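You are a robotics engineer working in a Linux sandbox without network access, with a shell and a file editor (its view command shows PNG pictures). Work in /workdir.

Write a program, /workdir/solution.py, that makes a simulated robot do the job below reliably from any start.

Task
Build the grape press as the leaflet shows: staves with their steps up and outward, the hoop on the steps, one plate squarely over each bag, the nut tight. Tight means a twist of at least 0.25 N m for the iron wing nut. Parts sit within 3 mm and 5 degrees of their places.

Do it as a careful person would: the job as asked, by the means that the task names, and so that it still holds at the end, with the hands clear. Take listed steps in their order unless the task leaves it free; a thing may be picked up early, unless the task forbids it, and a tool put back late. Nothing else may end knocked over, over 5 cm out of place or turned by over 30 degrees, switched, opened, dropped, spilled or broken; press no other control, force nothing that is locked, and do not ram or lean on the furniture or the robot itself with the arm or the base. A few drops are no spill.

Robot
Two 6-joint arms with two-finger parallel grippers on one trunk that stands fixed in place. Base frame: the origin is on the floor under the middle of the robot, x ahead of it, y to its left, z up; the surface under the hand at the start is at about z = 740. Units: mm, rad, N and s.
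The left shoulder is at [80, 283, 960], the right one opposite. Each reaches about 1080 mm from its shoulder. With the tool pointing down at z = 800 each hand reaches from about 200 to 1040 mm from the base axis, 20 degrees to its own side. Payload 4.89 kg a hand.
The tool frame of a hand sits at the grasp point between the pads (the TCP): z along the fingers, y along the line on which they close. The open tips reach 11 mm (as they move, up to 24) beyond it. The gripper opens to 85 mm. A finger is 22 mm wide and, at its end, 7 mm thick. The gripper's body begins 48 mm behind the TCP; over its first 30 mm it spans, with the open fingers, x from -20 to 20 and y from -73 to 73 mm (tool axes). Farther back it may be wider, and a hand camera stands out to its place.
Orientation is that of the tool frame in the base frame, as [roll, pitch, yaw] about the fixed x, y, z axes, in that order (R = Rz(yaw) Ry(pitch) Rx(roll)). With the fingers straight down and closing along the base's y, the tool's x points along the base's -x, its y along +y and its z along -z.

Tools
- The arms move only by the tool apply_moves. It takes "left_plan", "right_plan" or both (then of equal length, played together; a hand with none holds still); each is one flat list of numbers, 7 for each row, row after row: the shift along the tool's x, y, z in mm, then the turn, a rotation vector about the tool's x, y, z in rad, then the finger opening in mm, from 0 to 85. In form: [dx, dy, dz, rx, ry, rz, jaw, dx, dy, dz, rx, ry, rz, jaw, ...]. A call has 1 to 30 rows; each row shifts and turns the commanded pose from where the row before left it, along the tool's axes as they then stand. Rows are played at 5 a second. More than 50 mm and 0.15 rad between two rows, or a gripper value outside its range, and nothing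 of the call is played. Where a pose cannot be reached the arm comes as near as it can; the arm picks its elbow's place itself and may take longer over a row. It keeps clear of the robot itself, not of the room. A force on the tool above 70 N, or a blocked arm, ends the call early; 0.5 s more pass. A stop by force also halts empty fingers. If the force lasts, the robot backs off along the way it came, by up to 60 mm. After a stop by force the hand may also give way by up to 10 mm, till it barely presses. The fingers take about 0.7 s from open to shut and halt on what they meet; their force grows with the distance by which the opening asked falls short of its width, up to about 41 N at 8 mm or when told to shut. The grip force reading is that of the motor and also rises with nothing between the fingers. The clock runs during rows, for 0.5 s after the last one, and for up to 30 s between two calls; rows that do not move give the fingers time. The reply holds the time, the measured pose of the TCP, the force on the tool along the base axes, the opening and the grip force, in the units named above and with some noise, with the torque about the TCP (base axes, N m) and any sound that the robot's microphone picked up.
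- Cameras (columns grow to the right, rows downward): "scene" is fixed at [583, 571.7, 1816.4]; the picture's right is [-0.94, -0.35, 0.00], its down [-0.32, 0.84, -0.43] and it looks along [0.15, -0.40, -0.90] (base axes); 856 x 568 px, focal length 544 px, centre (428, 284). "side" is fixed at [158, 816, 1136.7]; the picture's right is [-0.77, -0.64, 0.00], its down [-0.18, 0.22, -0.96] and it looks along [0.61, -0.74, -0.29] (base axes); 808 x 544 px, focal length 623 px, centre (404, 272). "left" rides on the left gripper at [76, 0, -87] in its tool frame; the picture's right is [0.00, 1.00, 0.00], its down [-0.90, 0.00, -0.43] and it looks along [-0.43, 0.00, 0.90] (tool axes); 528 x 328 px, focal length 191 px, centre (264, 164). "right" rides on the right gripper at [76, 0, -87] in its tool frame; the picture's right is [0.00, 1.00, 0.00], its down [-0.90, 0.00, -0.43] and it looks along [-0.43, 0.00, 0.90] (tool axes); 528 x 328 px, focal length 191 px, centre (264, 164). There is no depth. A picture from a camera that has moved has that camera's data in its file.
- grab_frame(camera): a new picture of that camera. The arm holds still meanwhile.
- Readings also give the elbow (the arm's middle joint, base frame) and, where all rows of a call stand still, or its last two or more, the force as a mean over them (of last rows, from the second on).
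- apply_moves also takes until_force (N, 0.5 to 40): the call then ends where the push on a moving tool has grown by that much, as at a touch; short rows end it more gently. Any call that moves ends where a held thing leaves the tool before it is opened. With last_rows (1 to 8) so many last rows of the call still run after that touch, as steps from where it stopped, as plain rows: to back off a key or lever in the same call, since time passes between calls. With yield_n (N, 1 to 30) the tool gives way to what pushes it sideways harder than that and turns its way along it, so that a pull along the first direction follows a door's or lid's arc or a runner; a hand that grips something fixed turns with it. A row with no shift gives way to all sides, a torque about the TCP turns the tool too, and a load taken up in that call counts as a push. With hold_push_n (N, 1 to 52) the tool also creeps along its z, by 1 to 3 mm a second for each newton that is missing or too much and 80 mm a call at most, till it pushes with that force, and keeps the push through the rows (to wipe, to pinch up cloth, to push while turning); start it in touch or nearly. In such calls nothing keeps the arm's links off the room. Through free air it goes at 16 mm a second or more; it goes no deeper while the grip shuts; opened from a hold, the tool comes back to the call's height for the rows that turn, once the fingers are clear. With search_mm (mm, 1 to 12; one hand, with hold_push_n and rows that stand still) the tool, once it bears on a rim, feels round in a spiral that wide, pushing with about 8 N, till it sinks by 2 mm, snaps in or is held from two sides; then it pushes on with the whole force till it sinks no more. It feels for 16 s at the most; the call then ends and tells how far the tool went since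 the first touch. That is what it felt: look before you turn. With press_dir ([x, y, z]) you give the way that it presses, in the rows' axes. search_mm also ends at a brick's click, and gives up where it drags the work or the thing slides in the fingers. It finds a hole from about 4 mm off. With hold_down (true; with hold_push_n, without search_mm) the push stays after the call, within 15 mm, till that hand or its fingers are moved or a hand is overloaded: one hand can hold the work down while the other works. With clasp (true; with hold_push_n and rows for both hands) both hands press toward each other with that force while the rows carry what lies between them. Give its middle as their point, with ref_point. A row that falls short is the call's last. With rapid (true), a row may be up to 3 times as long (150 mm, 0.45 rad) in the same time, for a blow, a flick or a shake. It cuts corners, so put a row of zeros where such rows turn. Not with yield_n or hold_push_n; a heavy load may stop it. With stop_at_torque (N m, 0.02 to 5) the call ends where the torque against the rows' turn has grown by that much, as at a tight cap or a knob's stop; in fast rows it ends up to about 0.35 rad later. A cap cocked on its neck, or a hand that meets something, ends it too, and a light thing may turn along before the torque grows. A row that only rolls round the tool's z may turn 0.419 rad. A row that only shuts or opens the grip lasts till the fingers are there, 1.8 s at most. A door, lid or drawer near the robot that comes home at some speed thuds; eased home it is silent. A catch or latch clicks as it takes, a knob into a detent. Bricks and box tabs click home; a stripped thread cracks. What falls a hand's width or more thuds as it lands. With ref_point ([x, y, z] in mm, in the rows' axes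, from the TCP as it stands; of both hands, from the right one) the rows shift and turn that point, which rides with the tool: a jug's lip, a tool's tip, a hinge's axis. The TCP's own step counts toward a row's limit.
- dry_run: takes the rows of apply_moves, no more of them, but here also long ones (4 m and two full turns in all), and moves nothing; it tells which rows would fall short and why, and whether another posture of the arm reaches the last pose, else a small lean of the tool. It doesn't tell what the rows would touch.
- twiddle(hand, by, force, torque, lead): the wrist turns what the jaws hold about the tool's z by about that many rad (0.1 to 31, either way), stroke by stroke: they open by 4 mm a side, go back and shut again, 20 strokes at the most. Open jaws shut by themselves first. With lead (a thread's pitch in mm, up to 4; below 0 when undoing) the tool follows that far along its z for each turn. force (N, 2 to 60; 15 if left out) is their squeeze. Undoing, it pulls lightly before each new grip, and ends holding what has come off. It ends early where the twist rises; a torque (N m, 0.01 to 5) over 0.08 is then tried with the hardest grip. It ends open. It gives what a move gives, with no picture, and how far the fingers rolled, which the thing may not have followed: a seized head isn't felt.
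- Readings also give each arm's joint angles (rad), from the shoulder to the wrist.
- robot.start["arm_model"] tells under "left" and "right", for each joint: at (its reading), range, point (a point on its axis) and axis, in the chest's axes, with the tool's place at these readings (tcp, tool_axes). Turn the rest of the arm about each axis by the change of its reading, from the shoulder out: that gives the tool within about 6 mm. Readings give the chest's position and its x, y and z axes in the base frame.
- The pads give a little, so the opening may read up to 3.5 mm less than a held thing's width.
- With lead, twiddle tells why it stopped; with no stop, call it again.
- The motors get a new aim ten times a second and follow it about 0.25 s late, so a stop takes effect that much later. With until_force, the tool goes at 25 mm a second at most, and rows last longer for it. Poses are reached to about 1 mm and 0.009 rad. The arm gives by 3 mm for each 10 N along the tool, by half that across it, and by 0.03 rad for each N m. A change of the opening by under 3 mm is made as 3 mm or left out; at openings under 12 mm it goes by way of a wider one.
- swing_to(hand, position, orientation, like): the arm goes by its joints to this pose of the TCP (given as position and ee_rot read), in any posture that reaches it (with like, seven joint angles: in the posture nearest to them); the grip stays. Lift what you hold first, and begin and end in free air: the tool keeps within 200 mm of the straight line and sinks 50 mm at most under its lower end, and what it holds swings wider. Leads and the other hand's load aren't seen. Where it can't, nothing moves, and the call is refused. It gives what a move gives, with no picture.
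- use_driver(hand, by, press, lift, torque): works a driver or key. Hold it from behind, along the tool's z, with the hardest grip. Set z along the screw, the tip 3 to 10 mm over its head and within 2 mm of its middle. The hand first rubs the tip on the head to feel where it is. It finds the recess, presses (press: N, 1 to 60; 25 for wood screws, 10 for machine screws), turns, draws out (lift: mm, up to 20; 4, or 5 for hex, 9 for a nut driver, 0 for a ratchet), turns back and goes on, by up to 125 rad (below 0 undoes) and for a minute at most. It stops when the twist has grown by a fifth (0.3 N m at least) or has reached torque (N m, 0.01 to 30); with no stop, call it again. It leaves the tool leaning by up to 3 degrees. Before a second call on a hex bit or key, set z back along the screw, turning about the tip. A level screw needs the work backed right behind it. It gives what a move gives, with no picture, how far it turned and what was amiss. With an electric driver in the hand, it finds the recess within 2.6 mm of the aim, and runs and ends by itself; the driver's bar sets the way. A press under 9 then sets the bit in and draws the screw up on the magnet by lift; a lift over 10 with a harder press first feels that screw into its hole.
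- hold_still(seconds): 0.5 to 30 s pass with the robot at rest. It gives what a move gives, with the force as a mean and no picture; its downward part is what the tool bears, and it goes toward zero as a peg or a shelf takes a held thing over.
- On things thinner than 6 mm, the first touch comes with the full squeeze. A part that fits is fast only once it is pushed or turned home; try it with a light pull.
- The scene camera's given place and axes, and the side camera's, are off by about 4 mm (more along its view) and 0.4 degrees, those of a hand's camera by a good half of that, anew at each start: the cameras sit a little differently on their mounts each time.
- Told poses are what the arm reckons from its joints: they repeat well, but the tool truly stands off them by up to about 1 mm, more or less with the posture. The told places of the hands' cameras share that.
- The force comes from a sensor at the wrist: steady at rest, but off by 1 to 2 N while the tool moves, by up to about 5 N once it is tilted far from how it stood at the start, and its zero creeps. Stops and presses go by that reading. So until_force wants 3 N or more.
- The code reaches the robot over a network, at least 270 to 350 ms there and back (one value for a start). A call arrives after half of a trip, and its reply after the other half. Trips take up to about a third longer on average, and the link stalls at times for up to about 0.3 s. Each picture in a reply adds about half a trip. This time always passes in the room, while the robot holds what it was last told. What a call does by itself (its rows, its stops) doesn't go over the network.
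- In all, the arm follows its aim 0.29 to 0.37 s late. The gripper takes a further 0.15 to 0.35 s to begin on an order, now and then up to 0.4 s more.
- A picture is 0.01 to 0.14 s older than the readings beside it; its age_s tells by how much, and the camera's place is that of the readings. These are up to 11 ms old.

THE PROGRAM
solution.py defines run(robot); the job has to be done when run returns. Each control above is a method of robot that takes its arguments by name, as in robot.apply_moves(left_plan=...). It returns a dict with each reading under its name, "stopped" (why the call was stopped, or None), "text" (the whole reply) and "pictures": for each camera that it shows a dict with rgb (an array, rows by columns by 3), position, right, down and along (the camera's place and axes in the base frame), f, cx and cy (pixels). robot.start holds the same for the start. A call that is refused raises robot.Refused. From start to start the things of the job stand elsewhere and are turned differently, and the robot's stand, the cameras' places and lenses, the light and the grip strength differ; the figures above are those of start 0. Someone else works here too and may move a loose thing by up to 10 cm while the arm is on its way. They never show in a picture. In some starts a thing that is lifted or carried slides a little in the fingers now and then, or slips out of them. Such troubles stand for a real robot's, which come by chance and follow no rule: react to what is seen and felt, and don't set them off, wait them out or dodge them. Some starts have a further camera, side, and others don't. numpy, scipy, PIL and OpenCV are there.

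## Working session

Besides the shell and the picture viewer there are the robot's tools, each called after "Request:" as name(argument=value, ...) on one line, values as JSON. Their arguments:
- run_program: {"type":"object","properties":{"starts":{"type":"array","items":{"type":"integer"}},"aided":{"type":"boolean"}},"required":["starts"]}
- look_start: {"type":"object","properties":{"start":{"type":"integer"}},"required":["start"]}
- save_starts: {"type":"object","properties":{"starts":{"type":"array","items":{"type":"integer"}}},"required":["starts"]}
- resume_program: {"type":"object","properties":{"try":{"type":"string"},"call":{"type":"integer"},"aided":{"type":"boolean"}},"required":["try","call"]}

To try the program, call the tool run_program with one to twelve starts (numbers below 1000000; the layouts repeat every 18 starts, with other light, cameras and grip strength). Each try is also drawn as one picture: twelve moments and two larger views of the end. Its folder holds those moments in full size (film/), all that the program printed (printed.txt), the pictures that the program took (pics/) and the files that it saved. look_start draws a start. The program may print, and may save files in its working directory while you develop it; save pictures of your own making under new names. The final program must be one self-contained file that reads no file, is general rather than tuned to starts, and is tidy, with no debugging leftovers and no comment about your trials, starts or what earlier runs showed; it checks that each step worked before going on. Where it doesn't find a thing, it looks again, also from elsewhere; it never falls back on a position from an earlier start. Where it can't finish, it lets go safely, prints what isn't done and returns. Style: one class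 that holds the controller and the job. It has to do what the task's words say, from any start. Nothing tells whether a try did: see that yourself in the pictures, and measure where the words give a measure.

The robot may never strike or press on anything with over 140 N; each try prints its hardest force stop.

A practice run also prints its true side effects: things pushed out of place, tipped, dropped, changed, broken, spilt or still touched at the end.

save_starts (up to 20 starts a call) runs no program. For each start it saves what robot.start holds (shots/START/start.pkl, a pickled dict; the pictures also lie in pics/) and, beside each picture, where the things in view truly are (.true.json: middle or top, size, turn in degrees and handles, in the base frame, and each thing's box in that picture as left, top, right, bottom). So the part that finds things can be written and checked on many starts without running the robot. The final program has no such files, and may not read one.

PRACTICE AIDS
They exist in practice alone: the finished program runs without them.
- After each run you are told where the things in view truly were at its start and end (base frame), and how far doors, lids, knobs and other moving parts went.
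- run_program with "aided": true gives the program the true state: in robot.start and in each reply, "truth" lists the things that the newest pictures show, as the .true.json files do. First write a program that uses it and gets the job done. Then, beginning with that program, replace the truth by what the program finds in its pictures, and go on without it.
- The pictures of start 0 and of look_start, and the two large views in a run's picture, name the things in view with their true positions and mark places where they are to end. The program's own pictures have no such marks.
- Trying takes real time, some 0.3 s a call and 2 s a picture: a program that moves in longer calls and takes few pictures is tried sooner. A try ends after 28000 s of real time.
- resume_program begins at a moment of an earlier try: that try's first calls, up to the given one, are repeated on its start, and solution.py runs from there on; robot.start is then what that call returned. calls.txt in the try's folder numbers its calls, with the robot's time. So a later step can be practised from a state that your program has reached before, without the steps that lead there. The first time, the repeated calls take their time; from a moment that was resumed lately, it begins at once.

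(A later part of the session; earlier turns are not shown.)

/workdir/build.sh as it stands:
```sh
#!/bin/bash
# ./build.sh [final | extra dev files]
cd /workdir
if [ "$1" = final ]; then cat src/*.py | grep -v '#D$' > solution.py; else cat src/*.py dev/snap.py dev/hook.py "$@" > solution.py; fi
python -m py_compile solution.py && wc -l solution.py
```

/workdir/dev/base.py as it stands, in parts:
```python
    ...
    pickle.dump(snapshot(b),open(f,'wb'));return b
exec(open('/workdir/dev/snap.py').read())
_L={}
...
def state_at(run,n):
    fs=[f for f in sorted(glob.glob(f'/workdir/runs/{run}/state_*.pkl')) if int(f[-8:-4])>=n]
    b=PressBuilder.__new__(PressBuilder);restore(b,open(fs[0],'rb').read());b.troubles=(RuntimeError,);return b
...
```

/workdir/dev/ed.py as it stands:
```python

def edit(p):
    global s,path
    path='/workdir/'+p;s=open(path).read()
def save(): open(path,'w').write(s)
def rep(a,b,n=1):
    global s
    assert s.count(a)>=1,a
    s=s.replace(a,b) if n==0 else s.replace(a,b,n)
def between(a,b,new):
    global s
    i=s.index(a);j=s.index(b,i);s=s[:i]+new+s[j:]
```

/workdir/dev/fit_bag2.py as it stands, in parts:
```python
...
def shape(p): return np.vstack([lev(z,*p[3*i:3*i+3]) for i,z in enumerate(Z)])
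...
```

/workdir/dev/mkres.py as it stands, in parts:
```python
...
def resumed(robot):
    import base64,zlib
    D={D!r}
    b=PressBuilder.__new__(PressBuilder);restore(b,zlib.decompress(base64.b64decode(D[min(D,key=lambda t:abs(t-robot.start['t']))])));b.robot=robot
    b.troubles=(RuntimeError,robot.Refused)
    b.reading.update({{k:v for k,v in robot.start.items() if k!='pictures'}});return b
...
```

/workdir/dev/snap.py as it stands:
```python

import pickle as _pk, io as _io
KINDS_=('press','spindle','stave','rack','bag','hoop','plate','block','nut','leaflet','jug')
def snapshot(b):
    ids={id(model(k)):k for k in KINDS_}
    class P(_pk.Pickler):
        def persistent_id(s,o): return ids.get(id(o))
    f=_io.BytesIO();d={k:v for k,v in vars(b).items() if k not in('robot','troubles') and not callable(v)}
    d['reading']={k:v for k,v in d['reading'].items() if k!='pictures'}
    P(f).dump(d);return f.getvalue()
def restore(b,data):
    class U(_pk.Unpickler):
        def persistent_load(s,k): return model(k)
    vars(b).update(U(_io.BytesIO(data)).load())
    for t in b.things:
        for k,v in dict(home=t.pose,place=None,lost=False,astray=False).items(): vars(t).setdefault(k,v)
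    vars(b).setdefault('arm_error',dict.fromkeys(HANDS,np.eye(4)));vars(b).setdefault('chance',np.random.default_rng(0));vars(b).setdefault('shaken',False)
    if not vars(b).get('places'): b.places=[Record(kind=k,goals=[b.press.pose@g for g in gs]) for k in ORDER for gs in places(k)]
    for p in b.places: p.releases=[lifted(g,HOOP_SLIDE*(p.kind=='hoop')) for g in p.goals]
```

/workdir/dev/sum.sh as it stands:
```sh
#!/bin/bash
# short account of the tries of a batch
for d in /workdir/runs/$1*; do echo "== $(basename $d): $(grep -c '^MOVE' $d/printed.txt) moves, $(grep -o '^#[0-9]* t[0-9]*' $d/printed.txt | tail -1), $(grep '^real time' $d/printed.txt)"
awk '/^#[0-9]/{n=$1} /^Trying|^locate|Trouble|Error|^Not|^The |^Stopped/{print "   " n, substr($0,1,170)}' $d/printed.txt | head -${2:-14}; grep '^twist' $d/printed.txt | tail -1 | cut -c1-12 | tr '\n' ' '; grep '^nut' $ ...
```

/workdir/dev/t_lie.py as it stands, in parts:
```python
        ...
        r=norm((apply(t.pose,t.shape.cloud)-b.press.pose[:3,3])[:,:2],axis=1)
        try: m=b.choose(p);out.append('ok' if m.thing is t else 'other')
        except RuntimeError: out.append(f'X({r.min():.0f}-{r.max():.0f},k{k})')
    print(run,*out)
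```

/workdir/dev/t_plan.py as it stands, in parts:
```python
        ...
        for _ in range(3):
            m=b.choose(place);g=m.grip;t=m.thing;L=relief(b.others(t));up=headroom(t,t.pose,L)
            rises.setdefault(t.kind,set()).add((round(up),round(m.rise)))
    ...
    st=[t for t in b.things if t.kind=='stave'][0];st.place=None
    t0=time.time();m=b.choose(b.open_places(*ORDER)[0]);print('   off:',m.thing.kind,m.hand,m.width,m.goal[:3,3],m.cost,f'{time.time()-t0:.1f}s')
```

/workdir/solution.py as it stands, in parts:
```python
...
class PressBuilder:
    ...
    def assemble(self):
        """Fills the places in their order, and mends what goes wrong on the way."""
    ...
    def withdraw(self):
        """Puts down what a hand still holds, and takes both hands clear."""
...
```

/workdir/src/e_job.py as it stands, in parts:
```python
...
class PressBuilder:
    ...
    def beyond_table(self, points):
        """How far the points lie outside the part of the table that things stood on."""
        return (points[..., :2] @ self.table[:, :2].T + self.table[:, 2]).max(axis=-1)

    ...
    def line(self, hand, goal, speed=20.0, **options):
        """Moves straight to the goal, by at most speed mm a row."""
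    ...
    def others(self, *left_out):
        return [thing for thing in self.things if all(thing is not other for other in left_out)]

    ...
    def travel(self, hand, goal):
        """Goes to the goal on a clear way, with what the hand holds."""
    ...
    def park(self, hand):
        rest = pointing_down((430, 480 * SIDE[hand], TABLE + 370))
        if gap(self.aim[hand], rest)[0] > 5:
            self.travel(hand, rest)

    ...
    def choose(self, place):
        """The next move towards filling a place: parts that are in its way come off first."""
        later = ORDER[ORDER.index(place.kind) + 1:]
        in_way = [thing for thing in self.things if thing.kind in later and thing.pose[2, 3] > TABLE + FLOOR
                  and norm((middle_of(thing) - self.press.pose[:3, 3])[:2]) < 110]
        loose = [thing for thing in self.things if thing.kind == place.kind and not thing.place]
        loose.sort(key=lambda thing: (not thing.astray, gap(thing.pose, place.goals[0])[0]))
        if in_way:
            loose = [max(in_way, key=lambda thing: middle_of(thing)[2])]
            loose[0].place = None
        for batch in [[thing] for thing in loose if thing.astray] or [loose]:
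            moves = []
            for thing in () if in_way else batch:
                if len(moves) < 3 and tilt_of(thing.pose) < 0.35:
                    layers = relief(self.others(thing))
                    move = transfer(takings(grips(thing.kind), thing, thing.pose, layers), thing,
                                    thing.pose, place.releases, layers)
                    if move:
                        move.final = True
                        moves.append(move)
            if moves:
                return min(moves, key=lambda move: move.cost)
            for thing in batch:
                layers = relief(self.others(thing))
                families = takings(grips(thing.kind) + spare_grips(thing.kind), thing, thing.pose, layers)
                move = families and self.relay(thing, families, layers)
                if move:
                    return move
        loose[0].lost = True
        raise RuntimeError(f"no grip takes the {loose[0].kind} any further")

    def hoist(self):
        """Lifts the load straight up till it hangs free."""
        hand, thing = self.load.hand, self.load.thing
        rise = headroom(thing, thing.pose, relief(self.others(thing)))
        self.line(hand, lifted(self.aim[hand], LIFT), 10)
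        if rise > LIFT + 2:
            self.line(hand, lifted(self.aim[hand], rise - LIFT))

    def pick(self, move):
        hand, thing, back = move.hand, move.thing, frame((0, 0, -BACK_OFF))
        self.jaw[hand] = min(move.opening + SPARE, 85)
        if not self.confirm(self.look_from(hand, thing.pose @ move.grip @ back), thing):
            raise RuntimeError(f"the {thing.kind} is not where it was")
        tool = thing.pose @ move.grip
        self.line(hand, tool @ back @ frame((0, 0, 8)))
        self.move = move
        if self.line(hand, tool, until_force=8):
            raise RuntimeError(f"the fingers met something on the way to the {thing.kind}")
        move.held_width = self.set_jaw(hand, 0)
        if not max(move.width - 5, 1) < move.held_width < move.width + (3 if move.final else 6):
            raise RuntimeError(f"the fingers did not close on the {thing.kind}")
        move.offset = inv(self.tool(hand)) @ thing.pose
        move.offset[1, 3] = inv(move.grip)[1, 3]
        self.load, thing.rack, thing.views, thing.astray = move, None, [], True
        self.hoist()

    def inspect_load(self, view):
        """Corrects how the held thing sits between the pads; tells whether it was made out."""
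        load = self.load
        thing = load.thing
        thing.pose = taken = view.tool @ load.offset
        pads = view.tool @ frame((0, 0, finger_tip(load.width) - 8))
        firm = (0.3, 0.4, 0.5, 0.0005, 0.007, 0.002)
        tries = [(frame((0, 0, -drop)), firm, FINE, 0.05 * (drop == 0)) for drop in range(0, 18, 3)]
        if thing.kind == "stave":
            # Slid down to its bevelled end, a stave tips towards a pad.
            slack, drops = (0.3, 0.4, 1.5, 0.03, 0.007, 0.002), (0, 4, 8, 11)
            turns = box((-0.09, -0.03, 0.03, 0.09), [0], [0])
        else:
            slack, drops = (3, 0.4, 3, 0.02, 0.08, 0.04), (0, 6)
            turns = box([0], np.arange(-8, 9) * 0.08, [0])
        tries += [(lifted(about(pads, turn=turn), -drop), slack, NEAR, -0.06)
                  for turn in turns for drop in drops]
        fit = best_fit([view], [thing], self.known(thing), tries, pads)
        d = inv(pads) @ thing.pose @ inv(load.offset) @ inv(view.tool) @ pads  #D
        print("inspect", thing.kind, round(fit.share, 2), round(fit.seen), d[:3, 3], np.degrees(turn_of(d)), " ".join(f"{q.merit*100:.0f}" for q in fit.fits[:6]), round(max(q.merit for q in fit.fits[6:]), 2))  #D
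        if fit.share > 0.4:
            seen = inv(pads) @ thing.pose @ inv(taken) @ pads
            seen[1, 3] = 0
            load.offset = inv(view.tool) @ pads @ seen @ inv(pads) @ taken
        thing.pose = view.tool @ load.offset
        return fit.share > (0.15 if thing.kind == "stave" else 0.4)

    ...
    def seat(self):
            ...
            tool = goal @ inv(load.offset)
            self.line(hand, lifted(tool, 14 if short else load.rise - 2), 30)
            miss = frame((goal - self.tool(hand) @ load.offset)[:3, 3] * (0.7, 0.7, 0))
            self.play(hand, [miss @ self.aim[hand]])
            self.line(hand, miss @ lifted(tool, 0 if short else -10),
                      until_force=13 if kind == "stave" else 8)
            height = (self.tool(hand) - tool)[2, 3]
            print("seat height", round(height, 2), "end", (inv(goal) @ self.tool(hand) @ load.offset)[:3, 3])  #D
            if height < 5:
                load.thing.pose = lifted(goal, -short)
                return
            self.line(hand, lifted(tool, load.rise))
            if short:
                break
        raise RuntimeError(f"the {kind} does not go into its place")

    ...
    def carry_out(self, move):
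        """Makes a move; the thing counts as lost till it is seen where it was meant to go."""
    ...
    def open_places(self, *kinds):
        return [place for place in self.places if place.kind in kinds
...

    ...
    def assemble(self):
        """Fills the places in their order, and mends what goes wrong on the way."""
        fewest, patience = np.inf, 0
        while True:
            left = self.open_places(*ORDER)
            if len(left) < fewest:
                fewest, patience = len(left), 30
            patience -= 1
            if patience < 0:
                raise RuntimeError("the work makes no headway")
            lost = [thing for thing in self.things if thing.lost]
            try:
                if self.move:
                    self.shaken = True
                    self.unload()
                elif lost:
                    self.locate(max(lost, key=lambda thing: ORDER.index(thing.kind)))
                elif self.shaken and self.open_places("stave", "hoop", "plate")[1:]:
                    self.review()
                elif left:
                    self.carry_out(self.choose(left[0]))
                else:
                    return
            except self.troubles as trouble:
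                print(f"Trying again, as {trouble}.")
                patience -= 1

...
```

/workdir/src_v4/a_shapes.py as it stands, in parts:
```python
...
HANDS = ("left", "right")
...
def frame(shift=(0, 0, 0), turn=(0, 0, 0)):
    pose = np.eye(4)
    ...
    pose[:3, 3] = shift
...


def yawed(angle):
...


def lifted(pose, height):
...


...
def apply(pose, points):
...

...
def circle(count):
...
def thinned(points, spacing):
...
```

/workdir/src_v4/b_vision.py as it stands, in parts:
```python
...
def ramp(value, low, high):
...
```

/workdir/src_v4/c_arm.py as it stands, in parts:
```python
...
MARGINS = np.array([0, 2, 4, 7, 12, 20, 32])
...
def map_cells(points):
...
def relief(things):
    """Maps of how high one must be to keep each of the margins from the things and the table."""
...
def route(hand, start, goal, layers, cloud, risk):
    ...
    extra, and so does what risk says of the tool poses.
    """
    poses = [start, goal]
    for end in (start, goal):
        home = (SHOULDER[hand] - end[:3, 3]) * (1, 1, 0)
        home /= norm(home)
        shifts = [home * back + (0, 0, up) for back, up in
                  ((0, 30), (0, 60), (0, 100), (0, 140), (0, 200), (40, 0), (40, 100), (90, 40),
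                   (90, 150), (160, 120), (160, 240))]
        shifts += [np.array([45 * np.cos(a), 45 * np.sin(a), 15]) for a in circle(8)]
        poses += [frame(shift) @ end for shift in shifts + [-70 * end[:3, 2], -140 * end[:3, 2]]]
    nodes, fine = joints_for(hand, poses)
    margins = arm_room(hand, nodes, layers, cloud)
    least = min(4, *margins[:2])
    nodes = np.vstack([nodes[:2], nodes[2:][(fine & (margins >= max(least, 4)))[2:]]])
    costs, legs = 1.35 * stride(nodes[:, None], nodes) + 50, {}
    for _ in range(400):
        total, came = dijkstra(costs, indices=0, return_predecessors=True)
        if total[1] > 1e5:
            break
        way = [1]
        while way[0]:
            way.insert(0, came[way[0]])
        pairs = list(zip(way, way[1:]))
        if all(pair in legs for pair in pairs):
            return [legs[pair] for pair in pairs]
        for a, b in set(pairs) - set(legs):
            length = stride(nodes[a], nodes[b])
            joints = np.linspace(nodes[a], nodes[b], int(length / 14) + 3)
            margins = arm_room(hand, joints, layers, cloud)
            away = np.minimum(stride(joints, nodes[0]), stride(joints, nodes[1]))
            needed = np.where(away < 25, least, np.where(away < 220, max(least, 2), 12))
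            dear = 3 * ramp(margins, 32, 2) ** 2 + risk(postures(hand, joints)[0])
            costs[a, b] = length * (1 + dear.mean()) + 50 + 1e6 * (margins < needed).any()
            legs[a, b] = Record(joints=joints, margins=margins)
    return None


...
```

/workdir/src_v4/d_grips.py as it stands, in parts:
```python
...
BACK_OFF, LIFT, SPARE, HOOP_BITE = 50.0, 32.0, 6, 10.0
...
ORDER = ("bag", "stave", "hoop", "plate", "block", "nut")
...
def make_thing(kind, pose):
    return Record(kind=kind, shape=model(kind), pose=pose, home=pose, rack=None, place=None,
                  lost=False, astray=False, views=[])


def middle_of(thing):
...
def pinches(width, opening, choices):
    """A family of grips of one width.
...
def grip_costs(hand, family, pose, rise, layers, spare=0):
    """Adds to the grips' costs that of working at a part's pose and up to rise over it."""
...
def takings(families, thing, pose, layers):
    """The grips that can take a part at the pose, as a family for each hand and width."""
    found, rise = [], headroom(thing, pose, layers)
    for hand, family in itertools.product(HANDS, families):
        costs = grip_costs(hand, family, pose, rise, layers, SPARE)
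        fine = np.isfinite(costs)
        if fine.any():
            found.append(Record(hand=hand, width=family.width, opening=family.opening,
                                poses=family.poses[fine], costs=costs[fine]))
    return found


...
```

```bash
cd /workdir && cat > /tmp/e.py <<'E'
exec(open('/workdir/dev/ed.py').read())
edit('src/c_arm.py')
rep('''    for _ in range(400):
        total, came = dijkstra(costs, indices=0, return_predecessors=True)
        if total[1] > 1e5:
            break
''','''    while True:
        total, came = dijkstra(costs, indices=0, return_predecessors=True)
        if total[1] > 1e5:
            return None
''')
rep('''            legs[a, b] = Record(joints=joints, margins=margins)
    return None
''','''            legs[a, b] = Record(joints=joints, margins=margins)
''')
rep('''                   (90, 150), (160, 120), (160, 240))]''','''                   (90, 150), (160, 120), (160, 240), (60, 290))]''')
save()
edit('src/d_grips.py')
rep('''lost=False, astray=False, views=[])''','''lost=False, astray=False, views=[], balked=[])''')
rep('''        costs = grip_costs(hand, family, pose, rise, layers, SPARE)
        fine = np.isfinite(costs)
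''','''        costs = grip_costs(hand, family, pose, rise, layers, SPARE)
        for tool in thing.balked:
            between = inv(tool) @ pose @ family.poses
            costs += 4 * ((norm(between[:, :3, 3], axis=1) < 20) & (between[:, 2, 2] > 0.95))
        fine = np.isfinite(costs)
''')
s+='''

def ways_out(thing, layers):
    """Level shifts that slide a part into the open and push nothing else, with their costs."""
    points = apply(thing.pose, thing.shape.cloud[::5])
    level = points[:, 2].min() + 3 + 0.9 * MARGINS[1:, None, None]
    for angle in circle(24):
        shifts = np.arange(0, 101, 10)[:, None] * yawed(angle)[:3, 0]
        crowding = (layers[:, map_cells(points + shifts[:, None])] > level).mean(axis=2)
        for step in range(2, len(shifts)):
            if crowding[0, :step + 1].max() < crowding[0, 0] + 0.02:
                yield crowding[:, step].sum() + 0.03 * step, shifts[step]


def fingertip_on(thing, shift, layers):
    """The best hand and pose for shut fingers that slide a part by its top, or None."""
    points = apply(thing.pose, thing.shape.cloud)
    tops = thinned(points[points[:, 2] > points[:, 2].max() - 2], 9)
    off_middle = norm(tops - tops.mean(axis=0), axis=1)
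    family = pinches(0, 0, [(tops[index], yaw, lean, off_middle[index] / 20 + 3 * lean ** 2)
                            for index in np.argsort(off_middle)[:24] for yaw in circle(12)
                            for lean in (-0.5, -0.25, 0, 0.25, 0.5)])
    costs = np.array([np.max([grip_costs(hand, family, frame(shift * share), LIFT, layers)
                              for share in (0, 0.33, 0.67, 1)], axis=0) for hand in HANDS])
    hand, index = np.unravel_index(costs.argmin(), costs.shape)
    return (HANDS[hand], family.poses[index]) if np.isfinite(costs.min()) else None
'''
save()
edit('src/e_job.py')
rep('''        if fit.share > 0.4:
            seen''','''        if fit.share > 0.35:
            seen''')
rep('''        return fit.share > (0.15 if thing.kind == "stave" else 0.4)''','''        return fit.share > 0.35''')
rep('''        """The next move towards filling a place: parts that are in its way come off first."""''',
'''        """The part to move next towards filling a place, and its move if there is one.

        Parts that are in the way come off first.
        """''')
rep('''                return min(moves, key=lambda move: move.cost)
''','''                move = min(moves, key=lambda move: move.cost)
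                return move.thing, move
''')
rep('''                if move:
                    return move
        loose[0].lost = True
        raise RuntimeError(f"no grip takes the {loose[0].kind} any further")
''','''                if move:
                    return thing, move
        return loose[0], None

    def drag(self, thing):
        """Slides a part that no grip takes into the open, with shut fingers on its top."""
        layers, thing.lost = relief(self.others(thing)), True
        ways = [(cost + 3 * ramp(self.beyond_table(middle_of(thing) + shift), -40, 40), shift)
                for cost, shift in ways_out(thing, layers) if thing.astray]
        for _, shift in sorted(ways, key=lambda way: way[0])[:16:2]:
            found = fingertip_on(thing, shift, layers)
            if found:
                break
        else:
            raise RuntimeError(f"no grip takes the {thing.kind}")
        hand, tool = found
        print("DRAG", thing.kind, hand, shift, tool[:3, 3], tool[:3, 2])  #D
        self.park(HANDS[hand == "left"])
        self.jaw[hand] = 0
        self.travel(hand, lifted(tool, LIFT))
        self.line(hand, lifted(tool, -6), until_force=5)
        self.line(hand, lifted(self.aim[hand], -1.5))
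        self.line(hand, frame(shift) @ self.aim[hand], until_force=14)
        self.line(hand, lifted(self.aim[hand], LIFT))
        thing.pose, self.shaken = frame(shift) @ thing.pose, True
''')
rep('''        if self.line(hand, tool, until_force=8):
            raise RuntimeError(f"the fingers met something on the way to the {thing.kind}")
''','''        thing.balked.append(tool)
        if self.line(hand, tool, until_force=8):
            raise RuntimeError(f"the fingers met something on the way to the {thing.kind}")
''')
rep('''        self.load, thing.rack, thing.views, thing.astray = move, None, [], True
''','''        thing.rack, thing.views, thing.balked, thing.astray = None, [], [], True
        self.load = move
''')
rep('''            if height < 5:''','''            if height < (8 if kind == "stave" else 5):''')
rep('''                    self.carry_out(self.choose(left[0]))
''','''                    thing, move = self.choose(left[0])
                    if move and (len(thing.balked) != 3 or not thing.astray):
                        self.carry_out(move)
                    else:
                        self.drag(thing)
''')
save()
edit('dev/snap.py')
rep("lost=False,astray=False)","lost=False,astray=False,balked=[])")
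save()
E
python /tmp/e.py; cat > /tmp/v.py <<'E'
exec(open('/workdir/dev/base.py').read())
for run,n in (('023_start2',239),('023_start0',425),('023_start13',250)):
    b=state_at(run,n);t=[q for q in b.things if q.astray and not q.place][0]
    b.park=b.travel=lambda *a:None;b.line=lambda *a,**k:None
    t0=time.time()
    try: b.drag(t)
    except RuntimeError as e: print(e)
    print(time.time()-t0);t0=time.time()
    t.lost=False;_,m=b.choose(b.open_places('stave')[0]);print(m and (m.cost,m.goal[:3,3],m.goal[2,2]),time.time()-t0)
E
python /tmp/v.py
```

```text
DRAG stave left [ -0. -30.   0.] [609.59  35.02 855.76] [ 0.25  0.   -0.97]
1.0489909648895264
(np.float64(1.9426228735306166), array([ 590.  , -160.37,  740.  ]), np.float64(1.0)) 1.842822790145874
DRAG stave left [ 42.43 -42.43   0.  ] [861.54 122.65 777.56] [ 0.  0. -1.]
1.1970891952514648
(np.float64(4.169046065637845), array([859.86, 289.58, 745.89]), np.float64(0.5403023058681398)) 0.7095715999603271
DRAG stave left [ 0. 20.  0.] [789.02 -75.44 777.56] [ 0.  0. -1.]
2.953843593597412
(np.float64(4.05004330305537), array([832.06, 106.23, 743.36]), np.float64(0.8775825618903726)) 0.5812804698944092
```

```bash
cd /workdir && cat > /tmp/e.py <<'E'
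exec(open('/workdir/dev/ed.py').read())
edit('src/e_job.py')
rep('''if move and (len(thing.balked) != 3 or not thing.astray):''','''if move and len(thing.balked) < 3:''')
rep('''        layers, thing.lost = relief(self.others(thing)), True
''','''        layers, thing.lost, thing.balked = relief(self.others(thing)), True, []
''')
save()
edit('dev/t_lie.py')
rep('''        try: m=b.choose(p);out.append('ok' if m.thing is t else 'other')
        except RuntimeError: out.append(f'X({r.min():.0f}-{r.max():.0f},k{k})')''','''        b.park=b.travel=lambda *a:None;b.line=lambda *a,**k:None;tag=''
        for _ in range(3):
            if b.choose(p)[1]: tag+='ok';break
            try:
                with contextlib.redirect_stdout(io.StringIO()): b.drag(t)
                tag+='D'
            except RuntimeError: tag+=f'X({r.min():.0f}-{r.max():.0f},k{k})';break
        out.append(tag)''')
save()
edit('dev/t_plan.py')
rep('m=b.choose(place)','m=b.choose(place)[1]');rep('m=b.choose(b.open_places(*ORDER)[0])','m=b.choose(b.open_places(*ORDER)[0])[1]');save()
E
python /tmp/e.py; cat dev/x_go.py dev/mkres.py; (OMP_NUM_THREADS=1 timeout 560 python dev/t_lie.py 14 007_start0 008_start1 008_start5 008_start6 &  OMP_NUM_THREADS=1 timeout 560 python dev/t_lie.py 14 008_start9 008_start11 008_start13 008_start16; wait)
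```

```text
def dev_run(robot):
    b=resumed(robot);b.survey=lambda:None;b.build()
    if not b.open_places(*ORDER): test_nut(b)
# mkres.py statefile...  -> dev/res.py with the states embedded (chosen by the robot's time)
import sys,base64,zlib,pickle
exec(open('/workdir/dev/base.py').read())
D={}
for f in sys.argv[1:]:
    b=PressBuilder.__new__(PressBuilder);restore(b,open(f,'rb').read())
    for t in b.things:
        if t.place: t.views=[]
    D[float(b.reading['t'])]=base64.b64encode(zlib.compress(snapshot(b))).decode();print(f,b.reading['t'],len(D[float(b.reading['t'])]))
open('/workdir/dev/res.py','w').write(f'''
def resumed(robot):
    import base64,zlib
    D={D!r}
    b=PressBuilder.__new__(PressBuilder);restore(b,zlib.decompress(base64.b64decode(D[min(D,key=lambda t:abs(t-robot.start['t']))])));b.robot=robot
    b.troubles=(RuntimeError,robot.Refused)
    b.reading.update({{k:v for k,v in robot.start.items() if k!='pictures'}});return b
''')
007_start0 ok Dok ok ok ok ok ok X(30-131,k4) ok ok ok X(64-120,k5) ok ok
008_start1 ok ok X(26-128,k0) ok ok X(85-125,k5) ok ok ok X(60-146,k11) X(71-129,k9) X(37-141,k9) X(33-131,k5) ok
008_start5 ok ok ok X(16-88,k8) ok Dok ok ok ok ok ok ok X(59-125,k6) ok
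008_start6 ok ok ok ok ok ok ok ok Dok X(39-130,k5) ok ok Dok ok
008_start9 ok ok ok ok ok ok ok ok ok ok X(34-99,k2) Dok ok X(62-106,k0)
008_start11 ok ok ok X(63-127,k8) ok X(61-145,k9) ok ok ok X(11-86,k7) ok X(42-117,k5) X(30-133,k10) ok
008_start13 ok ok X(36-137,k0) ok ok X(64-106,k5) ok ok ok ok ok ok ok ok
008_start16 ok ok ok X(34-86,k8) ok ok X(3-97,k0) ok ok ok ok ok X(71-142,k11) X(47-151,k0)
```

```bash
cd /workdir && cat > /tmp/e.py <<'E'
exec(open('/workdir/dev/ed.py').read())
edit('src/d_grips.py')
between('''    tops = thinned(points[points''','''    family = pinches(0, 0''','''    cells, heights = map_cells(points), points[:, 2]
    bare = (heights > relief([thing])[0][cells] - 2) & (heights > layers[2][cells])
    tops = thinned(points[bare & (heights > heights.max() - 8)], 9)
    if not len(tops):
        return None
    off_middle = norm(tops - middle_of(thing), axis=1)
''')
rep("for lean in (-0.5, -0.25, 0, 0.25, 0.5)])","for lean in np.linspace(-0.75, 0.75, 7)])")
save()
E
python /tmp/e.py; (OMP_NUM_THREADS=1 timeout 560 python dev/t_lie.py 14 007_start0 008_start1 008_start5 008_start6 &  OMP_NUM_THREADS=1 timeout 560 python dev/t_lie.py 14 008_start9 008_start11 008_start13 008_start16; wait)
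```

```text
008_start9 ok ok ok ok ok ok ok ok ok ok X(34-99,k2) Dok ok X(62-106,k0)
008_start11 ok ok ok Dok ok Dok ok ok ok X(11-86,k7) ok X(42-117,k5) Dok ok
008_start13 ok ok Dok ok ok X(64-106,k5) ok ok ok ok ok ok ok ok
008_start16 ok ok ok X(34-86,k8) ok ok X(3-97,k0) ok ok ok ok ok Dok Dok
007_start0 ok Dok ok ok ok ok ok Dok ok ok ok X(64-120,k5) ok ok
008_start1 ok ok X(26-128,k0) ok ok X(85-125,k5) ok ok ok X(60-146,k11) X(71-129,k9) X(37-141,k9) X(33-131,k5) ok
008_start5 ok ok ok X(16-88,k8) ok Dok ok ok ok ok ok ok Dok ok
008_start6 ok ok ok ok ok ok ok ok Dok Dok ok ok Dok ok
```

```bash
cd /workdir && cat > dev/x_rec.py <<'E'

def dev_run(robot):
    b=resumed(robot);b.troubles=(RuntimeError,ValueError,robot.Refused);n=len(b.open_places(*ORDER));choose=b.choose
    def my_choose(place):
        if len(b.open_places(*ORDER))<n: raise KeyError
        return choose(place)
    b.choose=my_choose
    try: b.assemble()
    except KeyError: print('The dev end: placed')
    except RuntimeError as e: print('Stopped',e)
    b.withdraw()
E
ls runs/023_start0/state_04* runs/023_start13/state_02[45]* runs/023_start2/state_02[34]* runs/023_start11/state_04*; python dev/mkres.py runs/023_start0/state_0425.pkl runs/023_start13/state_0250.pkl runs/023_start2/state_0239.pkl runs/023_start11/state_0445.pkl && ./build.sh dev/res.py dev/x_rec.py; ls -la solution.py; sed -n '250,253p' runs/023_start13/calls.txt | cut -c1-100
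```

```text
runs/023_start0/state_0416.pkl
runs/023_start0/state_0425.pkl
runs/023_start0/state_0434.pkl
runs/023_start0/state_0442.pkl
runs/023_start0/state_0451.pkl
runs/023_start0/state_0459.pkl
runs/023_start0/state_0468.pkl
runs/023_start0/state_0477.pkl
runs/023_start0/state_0485.pkl
runs/023_start11/state_0415.pkl
runs/023_start11/state_0445.pkl
runs/023_start13/state_0241.pkl
runs/023_start13/state_0250.pkl
runs/023_start13/state_0259.pkl
runs/023_start2/state_0230.pkl
runs/023_start2/state_0239.pkl
runs/023_start0/state_0425.pkl 1134.7 10953924
runs/023_start13/state_0250.pkl 694.7 10926412
runs/023_start2/state_0239.pkl 641.3 11254116
runs/023_start11/state_0445.pkl 1074.7 11505776
1917 solution.py
-rw-r--r-- 1 agent agent 44737265 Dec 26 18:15 solution.py
250 695.2 s grab_frame
251 706.5 s apply_moves
252 709.2 s apply_moves
253 709.6 s grab_frame
```

```bash
cd /workdir && sed -i 's/        if t.place: t.views=\[\]/        t.views=[]/' dev/mkres.py && python dev/mkres.py runs/023_start0/state_0425.pkl runs/023_start13/state_0250.pkl runs/023_start2/state_0239.pkl runs/023_start11/state_0445.pkl && ./build.sh dev/res.py dev/x_rec.py; ls -la solution.py
```

```text
runs/023_start0/state_0425.pkl 1134.7 9040
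runs/023_start13/state_0250.pkl 694.7 8708
runs/023_start2/state_0239.pkl 641.3 8840
runs/023_start11/state_0445.pkl 1074.7 8456
1917 solution.py
-rw-r--r-- 1 agent agent 132081 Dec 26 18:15 solution.py
```

Request:
resume_program(try="023_start13", call=250)

```text
start 13: the program ran to its end; ended at 932 s after 79 calls; force stops 0; side effects: none; picture: runs/024_start13/film.png
truly, at the start (base frame, mm): stave middle [524.0, 225.0, 796.0], turned 166.0 degrees; stave middle [569.0, 214.0, 796.0], turned 166.0 degrees; stave middle [614.0, 203.0, 796.0], turned 166.0 degrees; stave middle [658.0, 192.0, 796.0], turned 166.0 degrees; stave middle [703.0, 181.0, 796.0], turned 166.0 degrees; stave middle [748.0, 171.0, 796.0], turned 166.0 degrees; stave middle [510.0, -108.0, 796.0], turned -175.0 degrees; stave middle [555.0, -104.0, 796.0], turned -175.0 degrees; stave middle [601.0, -100.0, 796.0], turned -175.0 degrees; stave middle [647.0, -96.0, 796.0], turned -175.0 degrees; stave middle [693.0, -92.0, 796.0], turned -175.0 degrees; stave middle [739.0, -88.0, 796.0], turned -175.0 degrees; iron hoop middle [662.0, 411.0, 748.0], turned 109.0 degrees; grape bag middle [495.0, 355.0, 765.0], turned 89.0 degrees; half plate middle [615.0, -268.0, 759.0], turned -89.0 degrees; grape bag middle [519.0, -335.0, 765.0], turned -106.0 degrees
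truly, at the end (base frame, mm): stave middle [524.0, 225.0, 796.0], turned 166.0 degrees; stave middle [569.0, 214.0, 796.0], turned 166.0 degrees; stave middle [614.0, 203.0, 796.0], turned 166.0 degrees; stave middle [724.0, 69.0, 835.0], turned 15.0 degrees; stave middle [703.0, 181.0, 796.0], turned 166.0 degrees; stave middle [748.0, 171.0, 796.0], turned 166.0 degrees; stave middle [510.0, -108.0, 796.0], turned -175.0 degrees; stave middle [556.0, -104.0, 796.0], turned -175.0 degrees; stave middle [602.0, -100.0, 796.0], turned -175.0 degrees; stave middle [647.0, -96.0, 796.0], turned -175.0 degrees; stave middle [704.0, -4.0, 835.0], turned -45.0 degrees; stave middle [724.0, 30.0, 835.0], turned -15.0 degrees; iron hoop middle [662.0, 411.0, 748.0], turned 109.0 degrees; grape bag middle [610.0, 50.0, 810.0], turned 90.0 degrees; half plate middle [610.0, -281.0, 759.0], turned -85.0 degrees; grape bag middle [691.0, 50.0, 810.0], turned 91.0 degrees
```

```bash
cd /workdir; grep -v '^   guess\|^   flips\|grab_frame\| w 8[45]\.\|^====\|^review\|^off' runs/024_start13/printed.txt | cut -c1-170 | head -60
```

```text
DRAG stave left [ 0. 20.  0.] [787.75 -65.93 777.56] [ 0.  0. -1.]
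#2 t712 l n24 [788.5 -66.4 810.3] F [0.4, -0.3, 0.2] w 0.0 20.7   
#3 t715 l n4 [787.9 -66.  777.8] F [0.3, 0.1, 2.5] w 0.0 26.2 {'until_force': 5} stopped in row 4 (left hand): the force on the tool changed by as much as was asked; the 
#4 t717 l n2 [787.8 -66.  777.8] F [-0.5, 0.7, 5.1] w 0.0 27.1   
#5 t719 l n3 [787.5 -47.1 777.6] F [0.3, -1.8, 4.5] w 0.0 27.3 {'until_force': 14}  
#6 t721 l n4 [787.7 -45.6 807.9] F [0.4, -0.1, 0.5] w 0.0 19.9   
#7 t727 l n24 [ 428.3  479.8 1107.9] F [0.5, 0.0, 0.9] w 0.0 20.1   
locate stave 0.91 [786.94 -47.97 747.  ] [-0.38  0.93 -0.  ] [0. 0. 1.] spot [787.05 -46.37 755.3 ] hover -0.8
MOVE stave right [805.71 -94.31 747.  ] [832.06 106.23 743.36] w 28 grip [22.08 -0.   72.  ] [-1.  0.  0.] cam [-0.  0. -1.] cost 3.61 32 False
#26 t795 r n22 [777.8 -27.1 820.6] F [-0.3, -0.1, -0.6] w 43.2 0.1   
confirm stave 0.89 0.9 127 [0.34 0.02]
#28 t798 r n2 [778.1 -27.1 810.5] F [-0.5, 0.0, -0.3] w 43.2 0.0   
#29 t801 r n4 [777.9 -27.3 768.6] F [0.0, 0.2, -0.2] w 43.2 0.0 {'until_force': 8}  
#30 t803 r n1 [777.9 -27.3 768.9] F [-0.4, 0.4, 0.5] w 28.8 37.1   left_mean force: [-0.2, -0.01, 0.38] | right_mean force: [-0.22, 0.24, 0.31]
#31 t805 r n6 [777.6 -27.5 800.6] F [-0.4, 0.2, -1.0] w 28.8 36.5   
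#32 t808 r n6 [778.5 -26.7 870.8] F [-0.6, 0.2, -1.2] w 28.8 37.2   
#33 t812 r n14 [829.3 119.9 881.2] F [0.3, 0.3, -2.7] w 28.8 36.9   
#34 t814 r n4 [829.7 120.1 850.4] F [0.2, 0.5, -1.7] w 28.8 36.5   
#35 t816 r n4 [829.9 120.2 816.1] F [0.6, 0.9, -1.0] w 28.8 36.6 {'until_force': 5} stopped in row 4 (right hand): the force on the tool changed by as much as was asked; 
#36 t818 r n1 [829.9 120.2 816.1] F [0.3, 0.4, -1.5] w 36.7 0.1   left_mean force: [-0.13, 0.45, 0.52] | right_mean force: [0.38, 0.66, -1.48]
#37 t820 r n5 [831.6  76.  840.4] F [0.5, 0.7, -2.3] w 36.7 0.1   
confirm stave 0.3 0.38 127 [1.39 0.08]
#39 t827 r n25 [ 427.9 -480.3 1109.2] F [-0.2, -0.2, -0.7] w 36.7 0.1   
locate stave 0.97 [827.58 138.44 747.  ] [-0.1   0.99 -0.  ] [-0. -0.  1.] spot [830.81 130.17 755.3 ] hover -0.8
MOVE stave left [832.59  88.69 747.  ] [830.81  50.17 740.  ] w 28 grip [18.09  0.   78.09] [-0.71  0.   -0.71] cam [-0.71  0.    0.71] cost 4.19 32 False
#48 t860 l n30 [826.5 193.  800.6] F [0.4, -2.7, 1.7] w 43.2 0.1   
#49 t862 l n5 [821.9 201.2 800.4] F [0.7, -2.8, 1.5] w 43.2 0.2   
confirm stave 0.87 0.91 102 [0.85 0.  ]
#51 t864 l n2 [821.6 195.8 794.8] F [0.6, -2.2, 1.7] w 43.2 0.0   
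#52 t867 l n4 [824.6 166.2 764.9] F [0.0, -2.5, 1.3] w 43.2 0.1 {'until_force': 8}  
#53 t869 l n1 [824.6 166.4 764.9] F [0.0, -2.6, 1.7] w 29.2 37.2   left_mean force: [0.06, -2.48, 1.51] | right_mean force: [-0.16, -0.03, -0.88]
#54 t872 l n6 [824.6 166.6 796.3] F [-0.1, -2.2, 0.6] w 29.2 37.1   
#55 t874 l n4 [856.5 198.2 811.7] F [-0.2, -1.9, 1.3] w 29.2 36.8   
#56 t880 l n28 [839.2  66.2 880.5] F [-0.4, -1.6, 1.9] w 29.2 36.9   
#57 t882 l n4 [839.6  67.1 850.1] F [-0.7, -2.0, 2.4] w 29.2 36.9   
#58 t885 l n4 [839.3  67.1 818.1] F [-0.2, -2.7, 2.8] w 28.8 36.7 {'until_force': 5} stopped in row 3 (left hand): the force on the tool changed by as much as was asked; 
#59 t887 l n1 [839.3  67.1 818.1] F [-0.1, -2.5, 1.7] w 36.7 0.0   left_mean force: [-0.1, -2.51, 1.67] | right_mean force: [-0.08, 0.1, -0.73]
#60 t889 l n5 [855.   97.7 853.3] F [-0.4, -2.6, 2.4] w 36.7 0.1   
confirm stave 0.87 0.9 101 [0.97 0.  ]
MOVE stave left [831.48  50.86 740.  ] [704.88  -3.95 785.  ] w 8 grip [ -3.    -0.   103.75] [ 0.  0. -1.] cam [-0. -1. -0.] cost 0.44 33 True
#62 t892 l n5 [855.4  98.5 913.1] F [-0.9, -2.8, 1.4] w 22.9 0.0   
#63 t897 l n19 [829.7  47.2 894.2] F [0.6, 0.1, 1.0] w 22.9 0.1   
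confirm stave 0.86 0.89 101 [0.51 0.01]
#65 t899 l n2 [830.7  47.9 885.1] F [-0.3, 0.1, 0.6] w 22.9 0.0   
#66 t902 l n4 [830.7  47.9 843.2] F [0.7, 0.4, 1.3] w 22.9 0.1 {'until_force': 8}  
#67 t904 l n1 [830.7  47.9 843.2] F [0.8, 0.4, 1.4] w 7.9 36.4   left_mean force: [0.77, 0.27, 1.34] | right_mean force: [-0.1, 0.13, -0.71]
#68 t906 l n6 [830.2  47.9 875.2] F [-0.5, -0.1, -0.5] w 7.9 36.1   
#69 t908 l n5 [830.7  47.8 945.1] F [0.1, 0.0, -0.2] w 7.9 36.6   
#70 t914 l n21 [702.6 -46.6 935.9] F [0.4, -0.7, 0.2] w 7.9 37.0   
#71 t916 l n5 [702.7  -1.5 920.9] F [0.2, 0.0, 0.7] w 7.9 36.7   
inspect stave 0.82 77 [0.06 0.13 0.19] [0.   0.07 0.  ] 86 84 77 68 66 63 0.78
#73 t918 l n2 [702.6  -1.8 918.6] F [0.0, 0.1, 0.7] w 7.9 36.5   
#74 t919 l n1 [702.6  -1.8 918.7] F [0.0, 0.0, 0.6] w 7.9 37.4   
#75 t922 l n4 [702.1  -1.5 889.9] F [1.0, -0.3, 2.5] w 7.9 36.4 {'until_force': 13} stopped in row 4 (left hand): the force on the tool changed by as much as was asked; t
seat height 1.51 end [ 0.14 -0.25  1.53]
#76 t924 l n1 [702.   -1.5 889.9] F [0.8, 0.1, 1.4] w 16.7 0.0   left_mean force: [0.76, -0.02, 1.43] | right_mean force: [-0.09, 0.21, -0.66]
#77 t926 l n5 [702.1  -1.7 939.7] F [0.5, -0.1, 0.5] w 16.7 0.0   
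confirm stave 0.83 0.83 94 [0.6 0. ]
The dev end: placed
#79 t932 l n20 [ 430.1  480.  1109.9] F [1.0, -0.3, 0.5] w 16.7 0.0   
```

Request:
resume_program(try="023_start0", call=425)

```text
start 0: the program ran to its end; ended at 1991 s after 321 calls; force stops 0; side effects: none; picture: runs/025_start0/film.png
truly, at the start (base frame, mm): stave middle [689.0, 220.0, 796.0], turned 165.0 degrees; stave middle [733.0, 208.0, 796.0], turned 165.0 degrees; stave middle [778.0, 196.0, 796.0], turned 165.0 degrees; stave middle [822.0, 183.0, 796.0], turned 165.0 degrees; stave middle [867.0, 171.0, 796.0], turned 165.0 degrees; stave middle [911.0, 159.0, 796.0], turned 165.0 degrees; stave middle [650.0, -191.0, 796.0], turned -154.0 degrees; stave middle [691.0, -170.0, 796.0], turned -154.0 degrees; stave middle [732.0, -150.0, 796.0], turned -154.0 degrees; stave middle [774.0, -129.0, 796.0], turned -154.0 degrees; stave middle [815.0, -109.0, 796.0], turned -154.0 degrees; stave middle [856.0, -88.0, 796.0], turned -154.0 degrees; iron hoop middle [768.0, 419.0, 748.0], turned -21.0 degrees; grape bag middle [587.0, 307.0, 765.0], turned 79.0 degrees; half plate middle [878.0, -325.0, 759.0], turned -21.0 degrees; grape bag middle [656.0, -400.0, 765.0], turned -96.0 degrees
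truly, at the end (base frame, mm): stave middle [689.0, 220.0, 796.0], turned 165.0 degrees; stave middle [733.0, 208.0, 796.0], turned 165.0 degrees; stave middle [893.0, 258.0, 747.0], turned 165.0 degrees; stave middle [822.0, 184.0, 796.0], turned 165.0 degrees; stave middle [867.0, 171.0, 796.0], turned 165.0 degrees; stave middle [911.0, 159.0, 796.0], turned 165.0 degrees; stave middle [649.0, -190.0, 796.0], turned -154.0 degrees; stave middle [691.0, -169.0, 796.0], turned -154.0 degrees; stave middle [732.0, -149.0, 796.0], turned -154.0 degrees; stave middle [824.0, -19.0, 835.0], turned -15.0 degrees; stave middle [823.0, 19.0, 835.0], turned 15.0 degrees; stave middle [804.0, -54.0, 835.0], turned -45.0 degrees; iron hoop middle [768.0, 419.0, 748.0], turned -21.0 degrees; grape bag middle [710.0, 0.0, 810.0], turned 90.0 degrees; half plate middle [884.0, -320.0, 759.0], turned -24.0 degrees; grape bag middle [790.0, 0.0, 810.0], turned -90.0 degrees
```

Request:
resume_program(try="023_start2", call=239)

```text
start 2: the program ran to its end; ended at 1066 s after 138 calls; force stops 0; side effects: none; picture: runs/026_start2/film.png
truly, at the start (base frame, mm): stave middle [554.0, 306.0, 796.0], turned 177.0 degrees; stave middle [600.0, 304.0, 796.0], turned 177.0 degrees; stave middle [646.0, 302.0, 796.0], turned 177.0 degrees; stave middle [692.0, 300.0, 796.0], turned 177.0 degrees; stave middle [738.0, 298.0, 796.0], turned 177.0 degrees; stave middle [784.0, 296.0, 796.0], turned 177.0 degrees; stave middle [511.0, -67.0, 796.0], turned -174.0 degrees; stave middle [557.0, -62.0, 796.0], turned -174.0 degrees; stave middle [603.0, -56.0, 796.0], turned -174.0 degrees; stave middle [649.0, -51.0, 796.0], turned -174.0 degrees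; stave middle [694.0, -46.0, 796.0], turned -174.0 degrees; stave middle [740.0, -41.0, 796.0], turned -174.0 degrees; iron hoop middle [730.0, 471.0, 748.0], turned 93.0 degrees; grape bag middle [487.0, 131.0, 765.0], turned -92.0 degrees; half plate middle [730.0, -226.0, 759.0], turned -102.0 degrees; grape bag middle [502.0, -236.0, 765.0], turned -78.0 degrees
truly, at the end (base frame, mm): stave middle [554.0, 306.0, 796.0], turned 177.0 degrees; stave middle [600.0, 304.0, 796.0], turned 177.0 degrees; stave middle [646.0, 302.0, 796.0], turned 177.0 degrees; stave middle [724.0, 120.0, 835.0], turned 15.0 degrees; stave middle [704.0, 154.0, 835.0], turned 45.0 degrees; stave middle [784.0, 296.0, 796.0], turned 177.0 degrees; stave middle [511.0, -67.0, 796.0], turned -174.0 degrees; stave middle [557.0, -62.0, 796.0], turned -174.0 degrees; stave middle [603.0, -56.0, 796.0], turned -174.0 degrees; stave middle [670.0, 26.0, 835.0], turned -75.0 degrees; stave middle [704.0, 47.0, 835.0], turned -45.0 degrees; stave middle [723.0, 81.0, 835.0], turned -15.0 degrees; iron hoop middle [730.0, 471.0, 748.0], turned 93.0 degrees; grape bag middle [611.0, 99.0, 810.0], turned 90.0 degrees; half plate middle [730.0, -226.0, 759.0], turned -102.0 degrees; grape bag middle [691.0, 100.0, 810.0], turned -90.0 degrees
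```

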